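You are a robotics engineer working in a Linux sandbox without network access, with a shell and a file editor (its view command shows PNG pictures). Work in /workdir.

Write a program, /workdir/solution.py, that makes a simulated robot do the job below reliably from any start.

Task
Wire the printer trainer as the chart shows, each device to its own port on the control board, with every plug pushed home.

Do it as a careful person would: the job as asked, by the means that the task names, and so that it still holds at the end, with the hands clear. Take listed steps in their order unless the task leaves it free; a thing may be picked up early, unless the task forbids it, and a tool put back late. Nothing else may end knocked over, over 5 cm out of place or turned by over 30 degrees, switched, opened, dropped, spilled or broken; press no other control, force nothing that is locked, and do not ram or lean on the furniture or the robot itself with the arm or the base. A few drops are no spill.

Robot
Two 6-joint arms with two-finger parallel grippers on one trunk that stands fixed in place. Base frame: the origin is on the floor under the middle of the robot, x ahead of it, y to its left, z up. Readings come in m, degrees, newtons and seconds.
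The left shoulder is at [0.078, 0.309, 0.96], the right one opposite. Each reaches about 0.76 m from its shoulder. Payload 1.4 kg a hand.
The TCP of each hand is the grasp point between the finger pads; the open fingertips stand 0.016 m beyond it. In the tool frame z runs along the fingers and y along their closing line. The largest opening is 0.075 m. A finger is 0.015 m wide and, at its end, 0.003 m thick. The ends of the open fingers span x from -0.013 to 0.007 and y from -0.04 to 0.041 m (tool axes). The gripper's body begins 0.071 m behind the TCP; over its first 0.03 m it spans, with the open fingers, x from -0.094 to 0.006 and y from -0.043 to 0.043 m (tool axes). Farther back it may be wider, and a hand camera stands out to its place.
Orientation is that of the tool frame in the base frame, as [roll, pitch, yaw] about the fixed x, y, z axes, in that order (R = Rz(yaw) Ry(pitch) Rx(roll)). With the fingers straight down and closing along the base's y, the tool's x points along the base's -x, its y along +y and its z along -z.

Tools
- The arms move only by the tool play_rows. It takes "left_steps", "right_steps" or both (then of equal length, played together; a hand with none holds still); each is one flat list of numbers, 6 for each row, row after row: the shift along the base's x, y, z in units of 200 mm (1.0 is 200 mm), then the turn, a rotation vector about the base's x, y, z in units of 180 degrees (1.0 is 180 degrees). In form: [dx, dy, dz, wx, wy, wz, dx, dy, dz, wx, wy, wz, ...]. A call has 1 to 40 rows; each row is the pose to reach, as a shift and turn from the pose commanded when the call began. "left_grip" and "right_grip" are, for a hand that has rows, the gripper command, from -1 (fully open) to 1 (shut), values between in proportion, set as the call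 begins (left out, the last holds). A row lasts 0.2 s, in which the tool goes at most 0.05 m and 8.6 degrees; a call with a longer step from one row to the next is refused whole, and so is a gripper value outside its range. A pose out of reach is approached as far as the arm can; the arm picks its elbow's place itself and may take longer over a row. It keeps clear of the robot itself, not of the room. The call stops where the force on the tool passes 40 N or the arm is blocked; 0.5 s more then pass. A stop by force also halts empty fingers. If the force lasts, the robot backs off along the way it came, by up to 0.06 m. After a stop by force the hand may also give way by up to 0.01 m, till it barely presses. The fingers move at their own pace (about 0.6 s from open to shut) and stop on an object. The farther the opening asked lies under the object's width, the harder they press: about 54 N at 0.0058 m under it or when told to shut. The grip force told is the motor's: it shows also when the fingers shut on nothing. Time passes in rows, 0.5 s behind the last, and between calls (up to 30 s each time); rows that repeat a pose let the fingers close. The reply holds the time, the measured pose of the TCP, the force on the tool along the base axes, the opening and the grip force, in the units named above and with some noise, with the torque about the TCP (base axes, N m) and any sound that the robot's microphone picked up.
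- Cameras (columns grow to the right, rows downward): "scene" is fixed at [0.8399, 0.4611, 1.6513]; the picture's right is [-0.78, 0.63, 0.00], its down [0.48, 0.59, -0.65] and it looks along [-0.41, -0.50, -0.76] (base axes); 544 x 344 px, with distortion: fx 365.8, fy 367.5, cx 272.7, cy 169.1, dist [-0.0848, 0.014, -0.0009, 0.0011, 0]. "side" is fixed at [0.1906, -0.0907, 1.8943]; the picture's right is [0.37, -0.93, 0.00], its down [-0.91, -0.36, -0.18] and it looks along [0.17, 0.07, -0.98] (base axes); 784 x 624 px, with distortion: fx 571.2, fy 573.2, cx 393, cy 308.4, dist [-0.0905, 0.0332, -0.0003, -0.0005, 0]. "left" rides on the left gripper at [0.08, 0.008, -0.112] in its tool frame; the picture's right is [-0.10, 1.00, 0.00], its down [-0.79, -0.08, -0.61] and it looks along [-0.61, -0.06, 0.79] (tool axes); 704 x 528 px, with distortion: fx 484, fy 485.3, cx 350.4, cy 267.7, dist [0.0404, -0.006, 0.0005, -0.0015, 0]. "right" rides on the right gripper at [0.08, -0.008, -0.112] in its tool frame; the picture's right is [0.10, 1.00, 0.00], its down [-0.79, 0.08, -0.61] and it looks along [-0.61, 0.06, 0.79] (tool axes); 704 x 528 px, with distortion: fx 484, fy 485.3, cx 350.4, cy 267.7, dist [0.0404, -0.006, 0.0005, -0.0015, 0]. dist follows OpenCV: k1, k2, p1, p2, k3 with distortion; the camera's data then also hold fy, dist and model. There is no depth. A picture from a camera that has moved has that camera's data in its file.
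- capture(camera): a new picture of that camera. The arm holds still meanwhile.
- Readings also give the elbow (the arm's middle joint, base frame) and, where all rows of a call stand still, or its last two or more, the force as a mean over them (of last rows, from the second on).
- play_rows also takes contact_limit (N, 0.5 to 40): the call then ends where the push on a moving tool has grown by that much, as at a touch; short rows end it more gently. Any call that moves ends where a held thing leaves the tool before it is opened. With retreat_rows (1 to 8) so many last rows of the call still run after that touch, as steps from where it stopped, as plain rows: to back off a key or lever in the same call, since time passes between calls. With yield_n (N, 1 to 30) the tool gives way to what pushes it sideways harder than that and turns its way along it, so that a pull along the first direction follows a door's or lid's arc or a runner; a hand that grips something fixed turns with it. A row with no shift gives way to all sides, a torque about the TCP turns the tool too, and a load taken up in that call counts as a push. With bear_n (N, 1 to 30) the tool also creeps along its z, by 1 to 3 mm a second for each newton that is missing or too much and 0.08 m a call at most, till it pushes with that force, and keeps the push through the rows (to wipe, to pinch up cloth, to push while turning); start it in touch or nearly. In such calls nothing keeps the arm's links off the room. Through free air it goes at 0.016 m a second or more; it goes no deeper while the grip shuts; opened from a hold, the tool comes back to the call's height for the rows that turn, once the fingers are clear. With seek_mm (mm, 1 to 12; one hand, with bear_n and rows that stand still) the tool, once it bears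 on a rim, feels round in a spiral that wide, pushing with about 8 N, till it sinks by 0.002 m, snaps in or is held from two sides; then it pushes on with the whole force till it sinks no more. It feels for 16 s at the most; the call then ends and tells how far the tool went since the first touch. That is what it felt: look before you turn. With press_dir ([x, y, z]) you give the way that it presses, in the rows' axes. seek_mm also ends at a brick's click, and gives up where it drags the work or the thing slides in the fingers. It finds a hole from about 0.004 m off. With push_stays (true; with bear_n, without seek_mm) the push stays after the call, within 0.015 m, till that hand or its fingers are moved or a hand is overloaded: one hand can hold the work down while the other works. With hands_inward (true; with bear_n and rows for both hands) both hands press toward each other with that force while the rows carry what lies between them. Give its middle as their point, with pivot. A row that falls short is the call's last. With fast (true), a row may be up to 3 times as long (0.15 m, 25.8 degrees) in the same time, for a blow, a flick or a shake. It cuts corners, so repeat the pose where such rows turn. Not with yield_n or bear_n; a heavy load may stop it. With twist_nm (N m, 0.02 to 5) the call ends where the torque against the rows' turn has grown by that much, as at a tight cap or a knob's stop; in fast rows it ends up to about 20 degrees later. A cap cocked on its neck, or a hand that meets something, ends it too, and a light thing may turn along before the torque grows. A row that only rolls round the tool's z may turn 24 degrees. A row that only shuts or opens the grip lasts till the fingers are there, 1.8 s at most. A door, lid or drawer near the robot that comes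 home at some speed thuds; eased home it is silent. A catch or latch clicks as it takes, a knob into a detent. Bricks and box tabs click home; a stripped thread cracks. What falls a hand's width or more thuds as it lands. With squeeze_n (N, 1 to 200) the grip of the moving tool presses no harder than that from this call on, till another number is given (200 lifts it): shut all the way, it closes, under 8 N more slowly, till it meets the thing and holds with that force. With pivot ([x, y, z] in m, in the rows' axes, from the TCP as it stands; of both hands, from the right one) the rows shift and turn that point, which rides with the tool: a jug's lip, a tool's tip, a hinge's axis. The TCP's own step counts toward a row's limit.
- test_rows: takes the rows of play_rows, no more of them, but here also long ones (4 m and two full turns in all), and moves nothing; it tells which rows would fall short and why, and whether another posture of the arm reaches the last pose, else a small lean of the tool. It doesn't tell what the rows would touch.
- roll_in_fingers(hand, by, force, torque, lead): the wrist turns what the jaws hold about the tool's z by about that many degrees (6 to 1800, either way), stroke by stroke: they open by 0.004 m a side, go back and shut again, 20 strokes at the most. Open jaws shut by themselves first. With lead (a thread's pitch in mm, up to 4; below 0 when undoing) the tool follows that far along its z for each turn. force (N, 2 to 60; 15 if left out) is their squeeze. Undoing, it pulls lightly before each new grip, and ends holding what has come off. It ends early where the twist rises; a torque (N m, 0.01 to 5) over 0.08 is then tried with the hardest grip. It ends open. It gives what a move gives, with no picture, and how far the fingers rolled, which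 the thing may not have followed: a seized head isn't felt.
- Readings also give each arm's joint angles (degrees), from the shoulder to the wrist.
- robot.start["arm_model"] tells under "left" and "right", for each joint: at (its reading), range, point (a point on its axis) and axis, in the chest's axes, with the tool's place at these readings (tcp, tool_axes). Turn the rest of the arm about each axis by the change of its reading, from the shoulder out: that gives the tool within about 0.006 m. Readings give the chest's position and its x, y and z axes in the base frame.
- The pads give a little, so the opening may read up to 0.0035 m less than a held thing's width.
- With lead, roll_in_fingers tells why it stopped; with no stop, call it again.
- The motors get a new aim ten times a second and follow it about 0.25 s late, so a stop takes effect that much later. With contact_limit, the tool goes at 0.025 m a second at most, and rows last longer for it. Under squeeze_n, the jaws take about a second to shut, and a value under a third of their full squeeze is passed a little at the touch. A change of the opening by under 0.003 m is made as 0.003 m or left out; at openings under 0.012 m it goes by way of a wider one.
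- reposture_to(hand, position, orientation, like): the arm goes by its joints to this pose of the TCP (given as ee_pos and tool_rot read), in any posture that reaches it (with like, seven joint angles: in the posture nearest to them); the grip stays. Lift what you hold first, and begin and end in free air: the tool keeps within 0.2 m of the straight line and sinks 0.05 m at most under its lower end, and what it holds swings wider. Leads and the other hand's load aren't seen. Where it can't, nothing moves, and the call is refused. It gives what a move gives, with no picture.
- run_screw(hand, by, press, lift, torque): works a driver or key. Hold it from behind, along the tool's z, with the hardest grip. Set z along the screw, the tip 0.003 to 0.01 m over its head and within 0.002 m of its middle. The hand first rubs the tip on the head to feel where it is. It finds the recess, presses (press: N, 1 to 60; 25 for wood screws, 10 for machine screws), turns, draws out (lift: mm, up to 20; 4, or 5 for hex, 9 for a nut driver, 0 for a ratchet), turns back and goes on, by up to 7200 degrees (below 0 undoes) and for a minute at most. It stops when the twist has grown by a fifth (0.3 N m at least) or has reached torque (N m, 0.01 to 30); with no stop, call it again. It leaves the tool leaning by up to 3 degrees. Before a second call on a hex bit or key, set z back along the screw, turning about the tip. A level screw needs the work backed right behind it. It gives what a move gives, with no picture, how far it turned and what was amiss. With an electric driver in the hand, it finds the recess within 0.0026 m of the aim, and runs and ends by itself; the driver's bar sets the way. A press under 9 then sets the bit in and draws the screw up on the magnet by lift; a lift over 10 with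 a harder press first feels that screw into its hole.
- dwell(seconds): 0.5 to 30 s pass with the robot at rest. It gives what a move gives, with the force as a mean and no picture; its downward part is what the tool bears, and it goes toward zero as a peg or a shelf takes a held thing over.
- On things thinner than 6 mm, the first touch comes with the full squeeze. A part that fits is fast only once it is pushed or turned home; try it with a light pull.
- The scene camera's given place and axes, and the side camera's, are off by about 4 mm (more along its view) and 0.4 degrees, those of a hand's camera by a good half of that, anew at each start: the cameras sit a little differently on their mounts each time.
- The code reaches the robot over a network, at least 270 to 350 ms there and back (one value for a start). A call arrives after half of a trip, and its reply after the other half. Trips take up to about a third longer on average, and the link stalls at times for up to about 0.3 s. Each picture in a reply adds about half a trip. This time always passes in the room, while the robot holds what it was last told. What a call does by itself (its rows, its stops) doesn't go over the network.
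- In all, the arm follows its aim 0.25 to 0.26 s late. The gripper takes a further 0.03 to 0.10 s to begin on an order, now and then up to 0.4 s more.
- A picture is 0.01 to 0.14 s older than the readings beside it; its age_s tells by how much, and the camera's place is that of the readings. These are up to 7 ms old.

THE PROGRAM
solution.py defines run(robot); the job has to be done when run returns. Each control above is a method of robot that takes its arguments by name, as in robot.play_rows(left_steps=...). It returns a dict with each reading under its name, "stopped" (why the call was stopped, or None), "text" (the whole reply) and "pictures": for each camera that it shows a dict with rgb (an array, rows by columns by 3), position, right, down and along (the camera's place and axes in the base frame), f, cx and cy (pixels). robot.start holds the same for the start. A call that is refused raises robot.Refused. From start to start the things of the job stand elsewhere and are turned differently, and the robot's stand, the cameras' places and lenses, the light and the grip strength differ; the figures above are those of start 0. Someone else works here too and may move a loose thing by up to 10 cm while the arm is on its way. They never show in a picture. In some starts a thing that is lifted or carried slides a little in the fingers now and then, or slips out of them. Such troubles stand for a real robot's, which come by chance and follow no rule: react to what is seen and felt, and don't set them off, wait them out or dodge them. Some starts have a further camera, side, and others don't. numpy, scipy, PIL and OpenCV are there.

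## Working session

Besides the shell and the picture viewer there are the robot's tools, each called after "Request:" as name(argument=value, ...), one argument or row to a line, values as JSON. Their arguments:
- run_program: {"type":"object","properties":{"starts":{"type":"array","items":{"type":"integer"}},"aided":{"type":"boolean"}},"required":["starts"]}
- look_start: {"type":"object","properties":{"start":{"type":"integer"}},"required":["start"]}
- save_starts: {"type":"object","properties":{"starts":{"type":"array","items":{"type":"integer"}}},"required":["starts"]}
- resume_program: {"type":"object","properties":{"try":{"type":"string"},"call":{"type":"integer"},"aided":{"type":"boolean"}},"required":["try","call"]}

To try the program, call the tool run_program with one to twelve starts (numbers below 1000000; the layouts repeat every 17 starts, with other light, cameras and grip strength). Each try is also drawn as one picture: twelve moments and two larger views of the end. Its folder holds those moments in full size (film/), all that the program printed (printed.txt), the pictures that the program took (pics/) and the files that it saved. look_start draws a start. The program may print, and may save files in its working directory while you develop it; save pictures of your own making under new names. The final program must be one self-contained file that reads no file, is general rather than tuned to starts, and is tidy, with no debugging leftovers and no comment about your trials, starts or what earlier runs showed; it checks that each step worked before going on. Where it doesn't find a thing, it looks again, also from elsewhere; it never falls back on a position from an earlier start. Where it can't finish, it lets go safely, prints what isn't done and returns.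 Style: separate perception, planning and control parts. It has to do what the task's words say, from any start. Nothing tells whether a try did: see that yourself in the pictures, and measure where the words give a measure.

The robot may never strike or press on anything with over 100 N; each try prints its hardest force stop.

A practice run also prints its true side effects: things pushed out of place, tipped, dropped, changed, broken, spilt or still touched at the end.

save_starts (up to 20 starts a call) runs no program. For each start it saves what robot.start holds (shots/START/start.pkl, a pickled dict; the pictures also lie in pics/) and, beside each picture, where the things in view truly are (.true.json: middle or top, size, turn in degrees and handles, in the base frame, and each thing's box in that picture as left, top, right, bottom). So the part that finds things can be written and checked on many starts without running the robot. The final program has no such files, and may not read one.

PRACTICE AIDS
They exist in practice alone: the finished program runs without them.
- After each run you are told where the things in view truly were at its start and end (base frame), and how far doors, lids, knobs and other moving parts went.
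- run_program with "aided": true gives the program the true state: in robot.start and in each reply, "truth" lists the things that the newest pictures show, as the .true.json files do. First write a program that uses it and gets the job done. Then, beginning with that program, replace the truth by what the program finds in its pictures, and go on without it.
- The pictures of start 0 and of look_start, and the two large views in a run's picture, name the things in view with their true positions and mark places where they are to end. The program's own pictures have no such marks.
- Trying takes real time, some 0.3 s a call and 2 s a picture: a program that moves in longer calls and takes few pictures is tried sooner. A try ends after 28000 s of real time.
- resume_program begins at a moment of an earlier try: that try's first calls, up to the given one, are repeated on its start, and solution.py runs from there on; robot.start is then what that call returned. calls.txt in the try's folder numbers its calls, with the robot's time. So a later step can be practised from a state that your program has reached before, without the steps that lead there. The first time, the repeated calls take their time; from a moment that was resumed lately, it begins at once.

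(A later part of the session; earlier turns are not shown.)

```bash
cd /workdir; cat src/f_control.py
```

```text
# ======================================================================================= CONTROL

STIFFNESS = np.array([80, 80, 80, 10, 10, 10.0])  # N m / rad
GEAR_SAG = np.array([0.05, 0.05, 0.03, 0.45, 0.45, 0.45]) * DEG  # per N m; the readings do not show it
FRICTION_LAG = np.array([0.35, 1.55, 0.9, 0.75, 0.95, 0.87]) * DEG
WRIST_LEVER, WRIST_RATE = 0.22, 190.0  # m from the fingertips; N / m there
FULL_OPENING = 75 * MM


class Arm:
    """One arm, moved along joint paths with its friction and softness allowed for."""

    def __init__(self, robot, hand):
        self.robot, self.hand = robot, hand
        self.kinematics = Kinematics(robot.start, hand)
        self.heard = ''
        self.read(robot.start)
        self.command, self.adrift = self.q.copy(), True  # adrift: the robot's own command may differ from it
        self.lag = np.array([-FRICTION_LAG, FRICTION_LAG])
        self.blank = View(robot.start['pictures'][hand])
        self.mount = inv(self.kinematics.forward(self.q)) @ self.blank.pose
        self.blank.mask_hand(self.mount, LOOKING_GAP)
        self.calibration = None
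        self.whites = []
        self.correction = np.zeros(6)

    def read(self, reply):
        turn = Rotation.from_euler('xyz', reply[self.hand + '_tool_rot'], degrees=True).as_matrix()
        joints = self.kinematics.posture(reply[self.hand + '_joint angles'])
        solved = self.kinematics.inverse(pose(reply[self.hand + '_ee_pos'], turn))
        self.q = (joints + solved) / 2 if abs(solved - joints).max() < 0.3 * DEG else joints
        self.gap = reply[self.hand + '_finger_gap']
        self.force = np.array(reply[self.hand + '_ft_force'])
        self.heard += str(reply.get('heard', ''))

    def driven(self):
        return np.clip((self.command - self.q) / (0.6 * FRICTION_LAG), -1, 1)

    def sagged(self):
        """The joints' readings less what the gears give under the hand's push."""
        lead = self.command - self.q
        return self.q - GEAR_SAG * STIFFNESS * (lead - np.clip(lead, *self.lag))

    def tool(self):
        return nudged(self.calibration.tool(self.sagged(), self.driven()), self.correction)

    def posture(self, tool):
        q = self.calibration.posture(nudged(tool, -self.correction), margin=0)
        if np.isnan(q).any():
            raise Setback('a pose is out of reach')
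        return q

    def capture(self):
        reply = self.robot.capture(camera=self.hand)
        self.heard += str(reply.get('heard', ''))
        view = View(reply['pictures'][self.hand])
        self.q = self.kinematics.inverse(view.pose @ inv(self.mount))
        return view

    def look(self, scene, hold=None):
        """Takes a picture, learns from it where the hand truly is, and gives its evidence."""
        view, mount = self.capture(), self.calibration.mount()
        view.mask_hand(mount, self.gap)
        clear = view.clear
        if hold is not None:
            view.clear = clear & ~view.outline([Plug(hold.colour, hold.frame()).solid()], mount, 10)
        view.registered = self.calibration.update(view, self.sagged(), self.driven(), TrainerEdges(scene.sockets))
        view.clear, view.tool = clear, view.pose @ inv(self.calibration.mount())
        self.correction = offset(view.tool, self.calibration.tool(self.sagged(), self.driven()))
        white = plate_white(view) if view.registered else None
        if white is not None:
            self.whites.append(white)
        return Evidence(view, np.median(self.whites, 0) if self.whites else np.percentile(view.rgb, 95, (0, 1)), scene)

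    def play(self, commands, opening=None, hold=0, **options):
        """Sends joint commands as rows."""
        low, high = self.kinematics.limits
        rows = [self.command]
        for goal in np.clip(np.reshape(commands, (-1, 6)), low + 0.3 * DEG, high - 0.3 * DEG):
            step = offset(*self.kinematics.forward(np.array([goal, rows[-1]])))
            count = 1 + int(max(norm(step[:3]) / 0.046, norm(step[3:]) / 0.14, abs(goal - rows[-1]).max() / 0.2))
            rows += list(np.linspace(rows[-1], goal, count + 1)[1:])
        rows = np.array(rows[1:] + rows[-1:] * hold)
        if opening is not None:
            options[self.hand + '_grip'] = float(np.clip(1 - 2 * opening / FULL_OPENING, -1, 1))
        for part in np.array_split(rows, (len(rows) - 1) // 40 + 1):
            steps = offset(self.kinematics.forward(part), self.kinematics.forward(self.command))
            options[self.hand + '_steps'] = (steps / np.repeat([0.2, np.pi], 3)).ravel().tolist()
            reply = self.robot.play_rows(**options)
            self.read(reply)
            self.command = part[-1]
            if reply['stopped'] or any('out of reach' in key for key in reply):
                self.command, self.adrift = self.q.copy(), True
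                raise Setback(f'the {self.hand} arm was stopped')

    def with_lag(self, path):
        """Commands that lead each joint by its friction, and the way each joint ends up moving."""
        commands, at, way = [], self.q, np.zeros(6)
        for q in path:
            moves = abs(q - at) > 0.12 * DEG
            way, at = np.where(moves, np.sign(q - at), way), np.where(moves, q, at)
            commands.append(at + np.where(way > 0, self.lag[1], self.lag[0]) * abs(way))
        return np.array(commands), way

    def follow(self, path, hold=2, **options):
        """Moves along joint postures through free air, and notes the lag that each joint showed."""
        start = self.q
        commands, way = self.with_lag(path)
        self.play(commands, hold=hold, **options)
        lag = self.command - self.q
        if hold and abs(lag).max() > 7 * DEG:
            self.command, self.adrift = self.q.copy(), True
            self.restate()
            raise Setback(f'the {self.hand} arm is held back')
        if self.adrift:
            return self.restate()
        for j in np.flatnonzero((hold > 0) & (way != 0) & (abs(self.q - start) > 0.4 * DEG)):
            self.lag[int(way[j] > 0), j] = way[j] * np.clip(way[j] * lag[j], 0.4 * FRICTION_LAG[j], 1.8 * FRICTION_LAG[j])

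    def restate(self):
        """Gives the robot the command as a pose, where rows only ever tell changes."""
        tool = self.kinematics.forward(self.command)
        try:
            self.read(self.robot.reposture_to(
                hand=self.hand, position=tool[:3, 3].tolist(), like=self.kinematics.readings(self.command).tolist(),
                orientation=Rotation.from_matrix(tool[:3, :3]).as_euler('xyz', degrees=True).tolist()))
            self.adrift = False
        except self.robot.Refused:
            pass  # it is tried again after the next move

    def travel(self, relief, goal, height, **options):
        """Moves over everything to a posture or a tool pose; friction alone can stop a move, so it tries twice."""
        self.correction = np.zeros(6)
        goal, room = goal if goal.ndim == 1 else self.posture(goal), Room(self.calibration, relief)
        with suppress(Setback):
            return self.follow(plan_path(room, self.q, goal, height, self.gap), **options)
        self.follow(plan_path(room, self.q, goal, height, self.gap), **options)

    def line(self, goal, step=8 * MM, **options):
        """Moves the tool straight to a pose, by this much a row."""
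        start = self.tool()
        change = offset(goal, start)
        count = 1 + int(max(norm(change[:3]) / step, norm(change[3:]) / (6 * step)))
        self.follow(self.posture(nudged(start, np.outer(np.arange(1, count + 1) / count, change))), **options)

    def rise(self, by, step=8 * MM, **options):
        """Lifts the hand straight up, however it has to tilt for that."""
        count = 1 + int(by / step)
        start = (self.kinematics.forward(self.q) @ pose(PINCH))[:3, 3]
        places = start + np.outer(np.arange(1, count + 1) / count, by * UP)
        self.follow(bent(self.kinematics, np.tile(self.q, (count, 1)), places), **options)

    def relax(self):
        """Takes the lead out of the command, so that no joint creeps on."""
        self.play(self.q + 0.3 * np.clip(self.command - self.q, -FRICTION_LAG, FRICTION_LAG))

    def landing(self, point, place):
        """Turns of the shoulder and the two wrist joints that bring a point of the tool to a place."""
        q = self.q.copy()
        for _ in range(3):
            at = carry(nudged(self.calibration.tool(q, self.driven()), self.correction), [point])[0]
            q[[1, 3, 4]] += np.linalg.solve(self.kinematics.jacobian(q, point)[:3, [1, 3, 4]], place - at)
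        return q - self.q

    def line_up(self, point, place, tolerance, tries):
        """Trims the wrist until a dip of the shoulder alone lands a point of the tool on a place.

        The big joints stick and jump by millimetres; the wrist's short levers make finer steps.
        """
        for _ in range(tries):
            change = self.landing(point, place) * [0, 0, 0, 1, 1, 0]
            change *= abs(change) * WRIST_LEVER > tolerance
            if not change.any():
                break
            way, goal = np.sign(change), self.q + change
            lead = np.where(way > 0, self.lag[1], self.lag[0]) * abs(way)
            rest = np.where(way != 0, goal + 0.4 * lead, self.command)
            self.play([np.where(way != 0, goal + lead, rest)] * 4 + [rest])
            for j in np.flatnonzero(way):
                self.lag[int(way[j] > 0), j] += 0.6 * np.clip(goal[j] - self.q[j], -0.3 * DEG, 0.3 * DEG)

    def lower(self, point, place, tolerance, tries, dips=1, beyond=0.0):
        """Brings a point of the tool exactly down on a place a few millimetres below it."""
        self.line_up(point, place, tolerance, tries)
        command = self.command.copy()
        command[1] = self.q[1] + self.lag[1, 1]
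        for _ in range(dips):
            dip = self.landing(point, place)[1] + beyond
            if dip < 0.15 * DEG:
                break
            command[1] += dip
            self.play(np.linspace(self.command, command, 4)[1:], hold=2)

    def leads(self, q, point, forces):
        """How far the command must lead postures for a point of the tool to push with these forces."""
        forces = np.asarray(forces) @ self.calibration.place()[:3, :3].T
        return (forces[..., None, :] @ self.kinematics.jacobian(q, point)[..., :3, :])[..., 0, :] * (1 / STIFFNESS + GEAR_SAG)

    def shove(self, tools, point, forces):
        """Moves through tool poses while a point of the tool pushes with a force, or one for each."""
        postures, sag = self.posture(tools), self.q - self.sagged()
        self.play(self.with_lag(postures + sag)[0] - sag + self.leads(postures, point, forces), hold=2)

    def sink(self, by):
        """Aims straight down by this much; tells whether something bore the hand well short of that."""
        tools = shifted(np.tile(self.tool(), (6, 1, 1)), np.outer(np.arange(1, 7) / 6, -by * UP))
        self.shove(tools, PINCH, 0 * UP)
        return self.tool()[2, 3] - tools[-1, 2, 3] > 6 * MM

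    def unload(self):
        """Stops pushing."""
        with suppress(Setback):
            self.play(self.q)

    def jaws(self, opening, squeeze=200, hold=3):
        self.play([], opening=opening, hold=hold, squeeze_n=squeeze)

    def press(self, q, point, forces):
        """Makes a point of the tool push with one force after the other, from where it was at posture q."""
        self.play(q + self.leads(q, point, forces) + np.eye(6)[1] * self.lag[1, 1], hold=1)

    def hears(self, sound):
        """Whether the sound has been heard since it was last asked for."""
        heard, self.heard = sound in self.heard, self.heard.replace(sound, '')
        return heard
```

```bash
cd /workdir; sed -n 1,290p src/g_task.py
```

```text
# ========================================================================================== TASK

FREE_HEIGHT, CARRYING_HEIGHT = 0.16, 0.125
MOST_ROUNDS = 70


def bell(points, middle, width):
    """A normal density over the table."""
    return np.exp(-0.5 * (norm((points - middle)[:, :2], axis=1) / width) ** 2) / width ** 2


def wiggle(pushes, across):
    """Forces that push down while they circle."""
    return np.outer(pushes, -UP) + across * level(np.arange(len(pushes)) * np.pi / 3)


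class Job:
    """Wires the trainer, one plug a round, with one arm at a time."""

    def __init__(self, robot):
        self.robot, self.scene = robot, Scene()
        self.arms = [Arm(robot, hand) for hand in ('right', 'left')]
        self.arm = None  # the one at work
        self.hold = None  # what it holds
        self.sights = []  # the pictures of this round
        self.before = []  # the loose plugs as they lay when a lead was begun
        self.spent = []  # tool poses from which nothing came since the last plug went home
        self.phantoms = []  # places where a plug seemed to be and was not
        self.sweeps = 0

    # ------------------------------------------------------------------------------------ getting about

    def relief(self, without=None):
        return self.scene.relief([plug for plug in self.scene.loose if plug is not without])

    def room(self):
        return Room(self.arm.calibration, self.relief())

    def use(self, arm):
        if arm is not self.arm:
            self.park()
            self.arm = arm

    def park(self):
        """Draws the working arm back to its own side."""
        if self.arm is not None:
            side, room = 1 if self.arm.hand == 'left' else -1, self.room()
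            postures = grid(side * np.arange(50, -21, -5), [-5], [85], [84], [90], [-20 * side]) * DEG
            free = (room.clearance(self.arm.calibration.tool(postures), FULL_OPENING) > 0) & room.arm_clear(postures)
            self.arm.travel(room.relief, postures[free.argmax()], FREE_HEIGHT, hold=0)
            self.arm = None

    def look(self):
        return self.arm.look(self.scene, self.hold)

    def view(self, spots, earlier, arms=None, facing=UP):
        """Takes the picture that tells most of these spots."""
        relief, plans = self.relief(), []
        for arm in arms or self.arms:
            posture, worth = plan_view(Room(arm.calibration, relief), arm.blank, spots, earlier, arm.q, facing)
            plans.append((worth * (1 if arm is self.arm else 0.6), arm, posture))
        worth, arm, posture = max(plans, key=lambda plan: plan[0])
        if worth == 0:
            raise Setback('no camera can be brought to bear')
        self.use(arm)
        arm.travel(relief, posture, FREE_HEIGHT)
        if abs(arm.gap - LOOKING_GAP) > 3 * MM:
            arm.jaws(LOOKING_GAP)
        if any('pop' in other.heard for other in self.arms):
            raise Setback('a plug has come out')
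        return self.look()

    def bring(self, tool):
        """Carries the held plug to a tool pose, and comes down on it from above."""
        arm = self.arm
        change = offset(tool, arm.tool())
        if norm(change[:2]) < 35 * MM and norm(change[3:]) < 30 * DEG:
            arm.rise(max(change[2], 0) + 8 * MM, hold=0)
            arm.line(shifted(tool, (max(-change[2], 0) + 8 * MM) * UP), hold=0)
        else:
            arm.travel(self.relief(), shifted(tool, 16 * MM * UP), CARRYING_HEIGHT, hold=0)
        arm.line(tool, 5 * MM)
        arm.relax()

    def crowding(self, points):
        return crowding(self.sights, points)

    # ------------------------------------------------------------------------------------ finding things

    def locate_trainer(self):
        views = [View(picture) for picture in self.robot.start['pictures'].values()]
        for arm, inward in itertools.product(self.arms, (0.3, 0.7, 1.1)):
            if find_trainer(views) is None:
                home, side = arm.q, 1 if arm.hand == 'left' else -1
                arm.follow([np.array([-side * inward, 0, 1.3, 1.3, np.pi / 2, 0])])
                views.append(arm.capture())
                arm.follow([home])
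        trainer = find_trainer(views)
        if trainer is None:
            raise Setback('the trainer was not found')
        for arm in self.arms:
            arm.calibration = Calibration(arm.kinematics, trainer, arm.mount)

    def calibrate(self, arm):
        """Looks at the trainer from several sides, so that the arm learns where it truly is."""
        spots, sights = np.array([socket.mouth + 8 * MM * UP for socket in self.scene.sockets]), []
        while arm.calibration.pictures < 4:
            if len(sights) == 10:
                raise Setback(f'the {arm.hand} camera does not make out the trainer')
            sights.append(self.view(spots, sights, [arm]))
        return [sight for sight in sights if sight.view.registered][1:]

    def locate_chart(self):
        spots, sights = grid([0.19, 0.26], np.linspace(-0.2, 0.2, 9), [0.05]), []
        scene, known = self.scene, self.scene.chart
        for _ in range(4):
            sights.append(self.view(spots, sights, facing=-level(0.0)))
            scene.chart = find_chart(sights)
            if scene.chart is not None:
                return
            scene.chart = known

    def check_sockets(self, sights):
        """Notes which sockets hold a plug, looking again at those that the pictures leave in doubt."""
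        for _ in range(6):
            empty = Scene()
            fresh = [Evidence(sight.view, sight.white, empty) for sight in sights]
            unseen = [socket for socket in self.scene.sockets if len(showing_best(fresh, socket.mouth + 10 * MM * UP)) < 2]
            if not unseen:
                break
            sights = sights + [self.view(np.array([socket.mouth + 30 * MM * UP for socket in unseen]), sights)]
        for socket in self.scene.sockets:
            socket.quality = quality = seated_quality(socket, fresh)
            if quality is not None:
                socket.filled = quality > (0.2 if socket.filled else 0.5)

    def note_plugs(self, colour, places, relief):
        """Finds the loose plugs of a colour in this round's pictures, and forgets those that are gone."""
        open_sockets = sum(not socket.filled and socket.colour == colour for socket in self.scene.sockets)
        plugs = find_plugs(colour, self.sights, places, relief, open_sockets)
        for plug in plugs:
            plug.quality *= 0.5 ** sum(norm(plug.middle() - place) < 12 * MM for place in self.phantoms)

        def settled(old):
            return (any(norm(old.middle() - plug.middle()) < 12 * MM for plug in plugs)
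                    or len(showing_best(self.sights, old.middle())) > 1 and norm(places - old.middle(), axis=1).min() < 8 * MM)

        self.scene.loose = [old for old in self.scene.loose if old.colour != colour or not settled(old)] + plugs
        return plugs

    def first_survey(self):
        relief = self.scene.relief()
        places = resting_places(relief, np.array([-0.22, -0.42]), np.array([0.24, 0.42]), 22 * MM)
        for side in (1, -1):
            spots = grid(np.linspace(-0.17, 0.17, 12), side * np.linspace(0.22, 0.31, 4), [8 * MM])
            for _ in range(3):
                self.sights.append(self.view(spots, self.sights))
        for colour in COLOURS:
            self.note_plugs(colour, places, relief)

    def search(self, colour, sockets, anchor):
        """Looks round for plugs that may go into the sockets; with an anchor, for the other end of its lead."""
        relief, self.sights = self.scene.relief(), []
        places = resting_places(relief, *TABLE, 45 * MM)
        known = sorted((plug for plug in self.scene.loose if plug.colour == colour),
                       key=lambda plug: min(norm(plug.middle() - socket.mouth) for socket in ([anchor] if anchor else sockets)))
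        known = [plug for plug in known if norm(plug.middle() - known[0].middle()) < 0.2]
        prior = 0.15 * bell(places, 0 * UP, 0.3) + sum(bell(places, plug.middle(), 0.03) / len(known) for plug in known)
        if anchor is not None:
            prior += 1.5 * bell(places, anchor.mouth, 0.11)
            near = norm(places - anchor.mouth, axis=1) < CABLE_LENGTH + 0.04
            places, prior = places[near], prior[near]
        votes, focus = np.zeros(len(places)), None
        for count in range(1, 13):
            spots = focus.solid() + 6 * MM * UP if focus else draw_spots(places, prior * np.exp(np.clip(4 * votes, -3, 4)))
            self.sights.append(self.view(spots, self.sights))
            votes += blob_votes(self.sights[-1], colour, places)
            if count > 1:
                plugs = self.note_plugs(colour, places, relief)
                plugs = plugs if anchor is None else self.mates(anchor, plugs, relief, count)
                sure = [plug for plug in plugs if plug.quality > (1.3 if count < 8 else 0.8)
                        and len(showing_best(self.sights, plug.middle())) > 1]
                if sure:
                    return sure
                focus = plugs[0] if plugs and focus is None else None
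        raise Setback(f'no loose {colour} plug was found')

    def mates(self, anchor, plugs, relief, views):
        """The plug that is the other end of the lead in the anchor socket, if it can be told yet."""
        loose = sum(not socket.filled and socket.colour == anchor.colour for socket in self.scene.sockets)
        if loose == 1 or not plugs:
            return plugs
        odds = mate_odds(anchor, plugs, self.before, self.sights, relief)
        best, second = np.sort(np.r_[odds, -1])[:-3:-1]
        counted = sum(plug.colour == anchor.colour for plug in self.scene.loose) == loose
        return [plugs[odds.argmax()]] if best - second > 7 - 0.5 * views - 2 * counted and best > 0 else []

    # ------------------------------------------------------------------------------------ handling a plug

    def bias(self, tools):
        """Cost of trying again what has not worked."""
        return sum(1.5 * np.exp(-(norm(tools[:, :3, 3] - other[:3, 3], axis=1) / 0.025) ** 2
                                - (norm(tools[:, :3, :3] - other[:3, :3], axis=(1, 2)) / 0.6) ** 2) for other in self.spent)

    def choose_grasp(self, plugs, sockets, anchor):
        """The cheapest of the grasps that either arm could make: (arm, plug, grasp)."""
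        relief = self.scene.relief()
        for colour in COLOURS:
            places = np.concatenate([resting_places(relief, plug.middle() - 0.06, plug.middle() + 0.06, 30 * MM) for plug in plugs])
            if colour != plugs[0].colour:
                self.note_plugs(colour, places, relief)
        options = []
        for plug, arm in itertools.product(plugs, self.arms):
            course = Trail(plug.frame, plug.colour, self.sights, relief, 0.16).course()
            grasp = self.best_grasp(arm, plug, course, sockets, anchor, self.bias)
            if grasp is not None:
                options.append((grasp.cost + 0.3 * (arm is not self.arm), arm, plug, grasp))
        if not options:
            raise Setback('no hand can get at the plug')
        return min(options, key=lambda option: option[0])[1:]

    def best_grasp(self, arm, plug, course, sockets, anchor, bias):
        """A grasp by the plug's body or, failing that, by its cable's course."""
        room, rest = Room(arm.calibration, self.relief(plug)), [sight.without([plug]) for sight in self.sights]
        outlook, best = Outlook(room, plug, sockets, anchor), None
        for cable in (None, *cable_stretches(course)):
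            grasp = plan_grasp(room, plug, course, outlook, lambda points: crowding(rest, points), bias, cable)
            if grasp is not None and (best is None or grasp.cost < best.cost):
                best = grasp
            if best is not None and best.cost < outlook.relaying + 3:
                break
        return best

    def refind(self, plug, sight):
        """The plug in a picture from close by, where the hand may have pushed it by its cable."""
        seen = realign_plug(plug, sight)
        if seen.quality > 0.5:
            return seen
        relief, others = self.relief(plug), [other for other in self.scene.loose if other is not plug]
        places = resting_places(relief, plug.middle() - 0.05, plug.middle() + 0.05, 30 * MM)
        found = [other for other in find_plugs(plug.colour, [sight.without(others)], places, relief, 1)
                 if other.quality > seen.quality + 0.2]
        if not found and seen.quality < 0.2:
            self.phantoms.append(plug.middle())
            raise Setback('the plug is not where it was seen')
        return found[0] if found else seen

    def approach(self, plug, grasp, sockets, anchor):
        """Brings the open fingers just over a plug, following it if it shifts; gives the plug and its grasp."""
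        arm, height = self.arm, 32 * MM
        arm.travel(self.relief(plug), grasp.above(height), FREE_HEIGHT, opening=grasp.opening)
        for _ in range(0 if grasp.by_cable else 6):
            arm.relax()
            seen, now = self.refind(plug, self.look()), arm.tool()
            self.scene.loose[self.scene.loose.index(plug)] = seen
            plug, shift, turned = seen, seen.middle() - plug.middle(), not np.allclose(seen.frame[:3, :3], plug.frame[:3, :3])
            if turned or norm(shift) > 6 * MM:
                grasp = self.best_grasp(arm, plug, plug_tail(plug.frame)[None], sockets, anchor,
                                        lambda tools: 2 * norm(tools[:, :3, :3] - now[:3, :3], axis=(1, 2)))
                if grasp is None or norm(offset(grasp.tool, now)[3:]) > 50 * DEG:
                    raise Setback('the plug has turned away')
                height = 22 * MM
                arm.line(shifted(now, max(grasp.tool[2, 3] + height - now[2, 3], 0) * UP), hold=0, opening=grasp.opening)
            else:
                grasp.tool = shifted(grasp.tool, shift)
                if height < 10 * MM:
                    return plug, grasp
                height = 6 * MM
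            arm.line(grasp.above(height), 6 * MM)
        if not grasp.by_cable:
            raise Setback('the plug keeps shifting')
        arm.line(grasp.above(6 * MM), 6 * MM)
        return plug, grasp

    def take(self, plug, grasp):
        """Closes the fingers on a plug or its cable, and lifts it a little."""
        arm, hold = self.arm, grasp.hold
        arm.lower(PINCH, carry(grasp.above(-1.5 * MM), [PINCH])[0], 1.3 * MM, 3, 3)
        arm.relax()
        arm.jaws(0, 20, 6)
        widths = np.array([2 * CABLE_RADIUS] if grasp.by_cable else [plug_width(plug.colour), PLUG_THICKNESS]) - 0.45 * MM
        if abs(arm.gap - widths).min() > (2 if grasp.by_cable else 1) * MM:
            arm.jaws(grasp.opening)
            raise Setback('the fingers did not close on the plug')
        self.hold = replace(hold, sideways=abs(arm.gap - widths).argmin() == 1, gauged=True)
        self.scene.loose.remove(plug)
        arm.rise(0.035, opening=0, squeeze_n=200)
        if not grasp.by_cable:
```

```bash
cd /workdir; sed -n 290,530p src/g_task.py
```

```text
        if not grasp.by_cable:
            self.inspect(self.look())

    def inspect(self, sight, gap=None):
        """Sees how the plug sits in the fingers."""
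        if self.arm.gap < self.hold.width() - 4 * MM:
            raise Setback('the plug has slipped out')
        hold, quality = follow_hold(self.hold, sight, gap)
        self.quality = quality
        if quality < 0.2:
            raise Setback('the plug does not sit well in the fingers')
        self.hold = hold

    def gauge(self, floor):
        """Sets the nose down on the floor below it, which tells how far the plug stands out of the fingers."""
        arm, nose = self.arm, corners(*nose_box(self.hold.colour))
        if not (arm.sink(carry(arm.tool(), [self.hold.tip()])[0, 2] - floor + 14 * MM) or arm.sink(16 * MM)):
            raise Setback('the plug met no ground')
        sight = self.look()
        arm.unload()
        if carry(sight.view.tool, finger_points(arm.gap, FINGERTIPS, 4))[:, 2].min() < floor + 1.5 * MM:
            raise Setback('the plug is too deep in the fingers')
        self.inspect(sight, lambda frames: carry(frames, nose)[..., 2].min(1) - floor + 1 * MM)

    def pivot(self, sockets, anchor):
        """Tips the plug in the fingers by pushing its nose against an edge of the trainer."""
        arm, room, hold = self.arm, self.room(), self.hold
        start = arm.tool()[:3, 3]
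        cost, socket, angle = plan_tipping(room, hold, sockets, start)
        more, wall = plan_pivot(room, hold, angle, start, socket, anchor, self.crowding, self.bias)
        if not np.isfinite(cost + more) or hold.angle > 105 * DEG:
            raise Setback('this hand cannot get the plug to its socket')
        way, stages = level(wall.heading), tipping_stages(hold, angle)
        before = shifted(wall.cornered(hold, *stages[0]), way * 6 * MM + 1.5 * MM * UP)
        self.spent.append(before)
        self.bring(shifted(before, 7 * MM * UP))
        self.inspect(self.look())
        hold, stages = self.hold, tipping_stages(self.hold, angle)
        arm.lower(PINCH, carry(wall.cornered(hold, *stages[0]), [PINCH])[0] + way * 4 * MM + 0.5 * MM * UP, 3 * MM, 2, 2)
        arm.jaws(0, 1, 4)
        self.hold = hold.turned(angle)
        try:
            self.swivel(wall, hold, stages)
        finally:
            arm.jaws(0)
        arm.unload()
        arm.line(shifted(arm.tool(), way * 10 * MM + 5 * MM * UP), hold=1)
        self.gauge(wall.foot[2])

    def swivel(self, wall, hold, stages):
        """Keeps the lightly held plug's nose pressed into the wall's corner while the hand swings round it."""
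        arm, push, force = self.arm, -level(wall.heading), 2.2
        steps = np.r_[np.linspace(stages[0], stages[1], 4), np.linspace(stages[1], stages[2], 10)[1:]]
        tools = wall.cornered(hold, *steps.T)
        tools = np.r_[tools[:1], tools[:1], tools]
        for _ in range(5):
            arm.shove(tools, self.hold.tip(), force * push)
            short = offset(tools[-1] @ pose(SWIVEL), arm.tool() @ pose(SWIVEL))[:3] @ push
            if short < 1.8 * MM or force > 3.4:
                break
            tools, force = tools[-1:], force + min(WRIST_RATE * short, 0.5)

    def insert(self, sockets, anchor):
        """Tries to push the plug home; gives the socket that it went into, or None if it has to be tipped anew."""
        arm, room, missed = self.arm, self.room(), []
        for _ in range(8):
            if not self.hold.gauged and self.hold.angle < SEATING_RANGE[1] + 8 * DEG:
                tool, floor = plan_touch(room, self.hold, arm.tool(), anchor, self.crowding, self.bias)
                self.spent.append(tool)
                self.bring(shifted(tool, 10 * MM * UP))
                self.gauge(floor)
            if self.hold.angle > SEATING_RANGE[1] + 4 * DEG * bool(missed):
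                return None
            if self.hold.angle < SEATING_RANGE[0]:
                raise Setback('the plug is tipped too far to be seen well')
            cost, socket, seat = plan_seat(room, self.hold, sockets, arm.tool()[:3, 3], missed[1:])
            if not np.isfinite(cost):
                raise Setback('this hand cannot get the plug to its socket')
            if len(missed) > 1:
                self.sweep(seat)
            self.bring(shifted(Entry(self.hold, seat).landing, 5 * MM * UP))
            self.inspect(self.look())
            if not self.hold.gauged:
                continue
            entered = False
            arm.hears('snap')
            with suppress(Setback):  # a stop on force is as good an end of a push as any
                entered = self.enter(socket, Entry(self.hold, seat))
                if entered:
                    self.push_home(socket)
            arm.unload()
            if arm.hears('snap'):
                return socket
            missed.append(seat)
            self.hold.gauged = entered and len(missed) % 2 == 1
        raise Setback('the plug does not go in')

    def sweep(self, seat):
        """Brushes the nose over a mouth, to clear it of any cable."""
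        self.sweeps += 1
        ends = plan_sweep(self.room(), self.hold, seat, self.sweeps)
        if ends is not None:
            self.bring(ends[0])
            self.arm.shove(nudged(ends[0], np.outer(np.arange(1, 8) / 7, offset(ends[1], ends[0]))), PINCH, 0 * UP)

    def enter(self, socket, entry):
        """Sets the nose's corner into the mouth, draws it into the hole's corner and stands the plug up there."""
        arm = self.arm
        arm.lower(entry.corner, carry(entry.landing, [entry.corner])[0], 0.8 * MM, 3, beyond=0.3 * DEG)
        arm.press(arm.q, entry.corner, np.outer([0, 0, 0, 1, 2, 3, 3.2], entry.way) - 3.5 * UP)
        off = (carry(arm.tool(), [entry.corner]) - carry(entry.tools[0], [entry.corner]))[0]
        if abs(off).max() > 7 * MM:
            return False
        tools = shifted(entry.tools[1:], off - np.outer(np.linspace(1, 3.5, 6), MM * UP))
        arm.shove(tools, entry.corner, np.outer(np.linspace(2.6, 1, 6), entry.way) - 5 * UP)
        return abs(self.tip_from(socket)[:2]).max() < 4.5 * MM

    def tip_from(self, socket):
        return carry(self.arm.tool(), [self.hold.tip()])[0] - socket.mouth

    def push_home(self, socket):
        """Presses the plug down with a wiggle until it snaps; once more, after letting it settle in looser fingers."""
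        arm, tip = self.arm, self.hold.tip()
        for settle in (False, True):
            if settle:
                arm.play(arm.q, hold=2)
                arm.jaws(0, 1, 4)
                try:
                    arm.press(arm.q, tip, wiggle([2] * 7, 2))
                finally:
                    arm.jaws(0)
            touching, sunk = arm.q, self.tip_from(socket)[2]
            for pushes in ([5, 7, 8, 9, 10, 11, 12], [14, 16, 18, 20, 22, 24, 26, 28, 28], [12, 3]):
                arm.press(touching, tip, wiggle(pushes, 2 * (pushes[-1] > 3)))
                off = self.tip_from(socket)
                if 'snap' in arm.heard or abs(off[:2]).max() > 4 * MM + 0.2 * MM * pushes[-1] or off[2] < sunk - 14 * MM:
                    return
            if off[2] > sunk - 0.8 * MM and sunk > -1 * MM:
                return

    def let_go(self):
        width, self.hold = self.arm.gap, None
        self.arm.jaws(max(width + 8 * MM, 18 * MM))
        self.arm.rise(0.04, 10 * MM, hold=0)

    def lay_down(self, sockets, anchor):
        """Lays the held plug where it can be taken well next time."""
        arm, room, hold = self.arm, self.room(), self.hold
        start, rooms = arm.tool()[:3, 3], [Room(other.calibration, room.relief) for other in self.arms]
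        aimed = pinched(hold.colour, 75 * DEG, hold.sideways)
        takers = [taker for taker in rooms if np.isfinite(plan_tipping(taker, aimed, sockets, start)[0])]
        tool = plan_rest(room, hold, start, takers, sockets, anchor, self.crowding, self.bias)
        if tool is not None and arm.gap > 1.5 * MM:
            self.spent.append(tool)
            with suppress(Setback):
                arm.travel(room.relief, shifted(tool, 8 * MM * UP), CARRYING_HEIGHT)
                arm.sink(11 * MM)
            arm.unload()
        self.scene.loose.append(Plug(hold.colour, arm.tool() @ hold.frame()))
        self.let_go()

    # ------------------------------------------------------------------------------------ the rounds

    def next_task(self):
        """The sockets that the next plug may go into, and the socket that holds its lead's other end, if any."""
        for pair in self.scene.connections:
            if pair[0].filled != pair[1].filled:
                empty, anchor = sorted(pair, key=lambda socket: socket.filled)
                return [empty], anchor
        ports = [port for port, _ in self.scene.connections if not port.filled]
        return [port for port in ports if port.colour == ports[0].colour], None

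    def round(self, sockets, anchor):
        """Finds a plug, takes it, and pushes it home or else lays it down somewhere better."""
        if anchor is None and sockets[0].colour != 'black':
            self.locate_chart()
        arm, plug, grasp = self.choose_grasp(self.search(sockets[0].colour, sockets, anchor), sockets, anchor)
        if anchor is None:
            self.before = [other for other in self.scene.loose if other.colour == plug.colour and other is not plug]
        self.use(arm)
        self.spent.append(grasp.tool)
        plug, grasp = self.approach(plug, grasp, sockets, anchor)
        try:
            self.take(plug, grasp)
            for _ in range(0 if grasp.by_cable else 4):
                socket = self.insert(sockets, anchor)
                if socket is not None:
                    socket.filled, self.spent, self.phantoms = True, [], []
                    self.let_go()
                    return
                self.pivot(sockets, anchor)
        finally:
            if self.hold is not None:
                self.lay_down(sockets, anchor)

    def prepare(self):
        self.sights = []
        for arm in self.arms:
            self.sights += self.calibrate(arm)
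        self.locate_chart()
        self.check_sockets(self.sights)
        self.first_survey()

    def work(self):
        self.locate_trainer()
        prepared = checked = False
        for _ in range(MOST_ROUNDS):
            try:
                checked &= not any([arm.hears('pop') for arm in self.arms])
                if not prepared:
                    self.prepare()
                    prepared = checked = True
                if not checked or not self.next_task()[0]:
                    self.check_sockets([])
                    checked = True
                sockets, anchor = self.next_task()
                if not sockets:
                    return
                self.round(sockets, anchor)
            except Setback as setback:
                print(f'Trying again, as {setback}.')

    def finish(self):
        if self.hold is not None:
            self.let_go()
        self.park()


def run(robot):
    job = Job(robot)
    for step in (job.work, job.finish):
        try:
            step()
        except (Setback, robot.Refused) as setback:
            print(f'Stopped, as {setback}.')
    missing = [socket.name for socket in job.scene.sockets if not socket.filled]
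    print('Not done: no plug in ' + ', '.join(missing) + '.' if missing else 'All plugs are home.')
```

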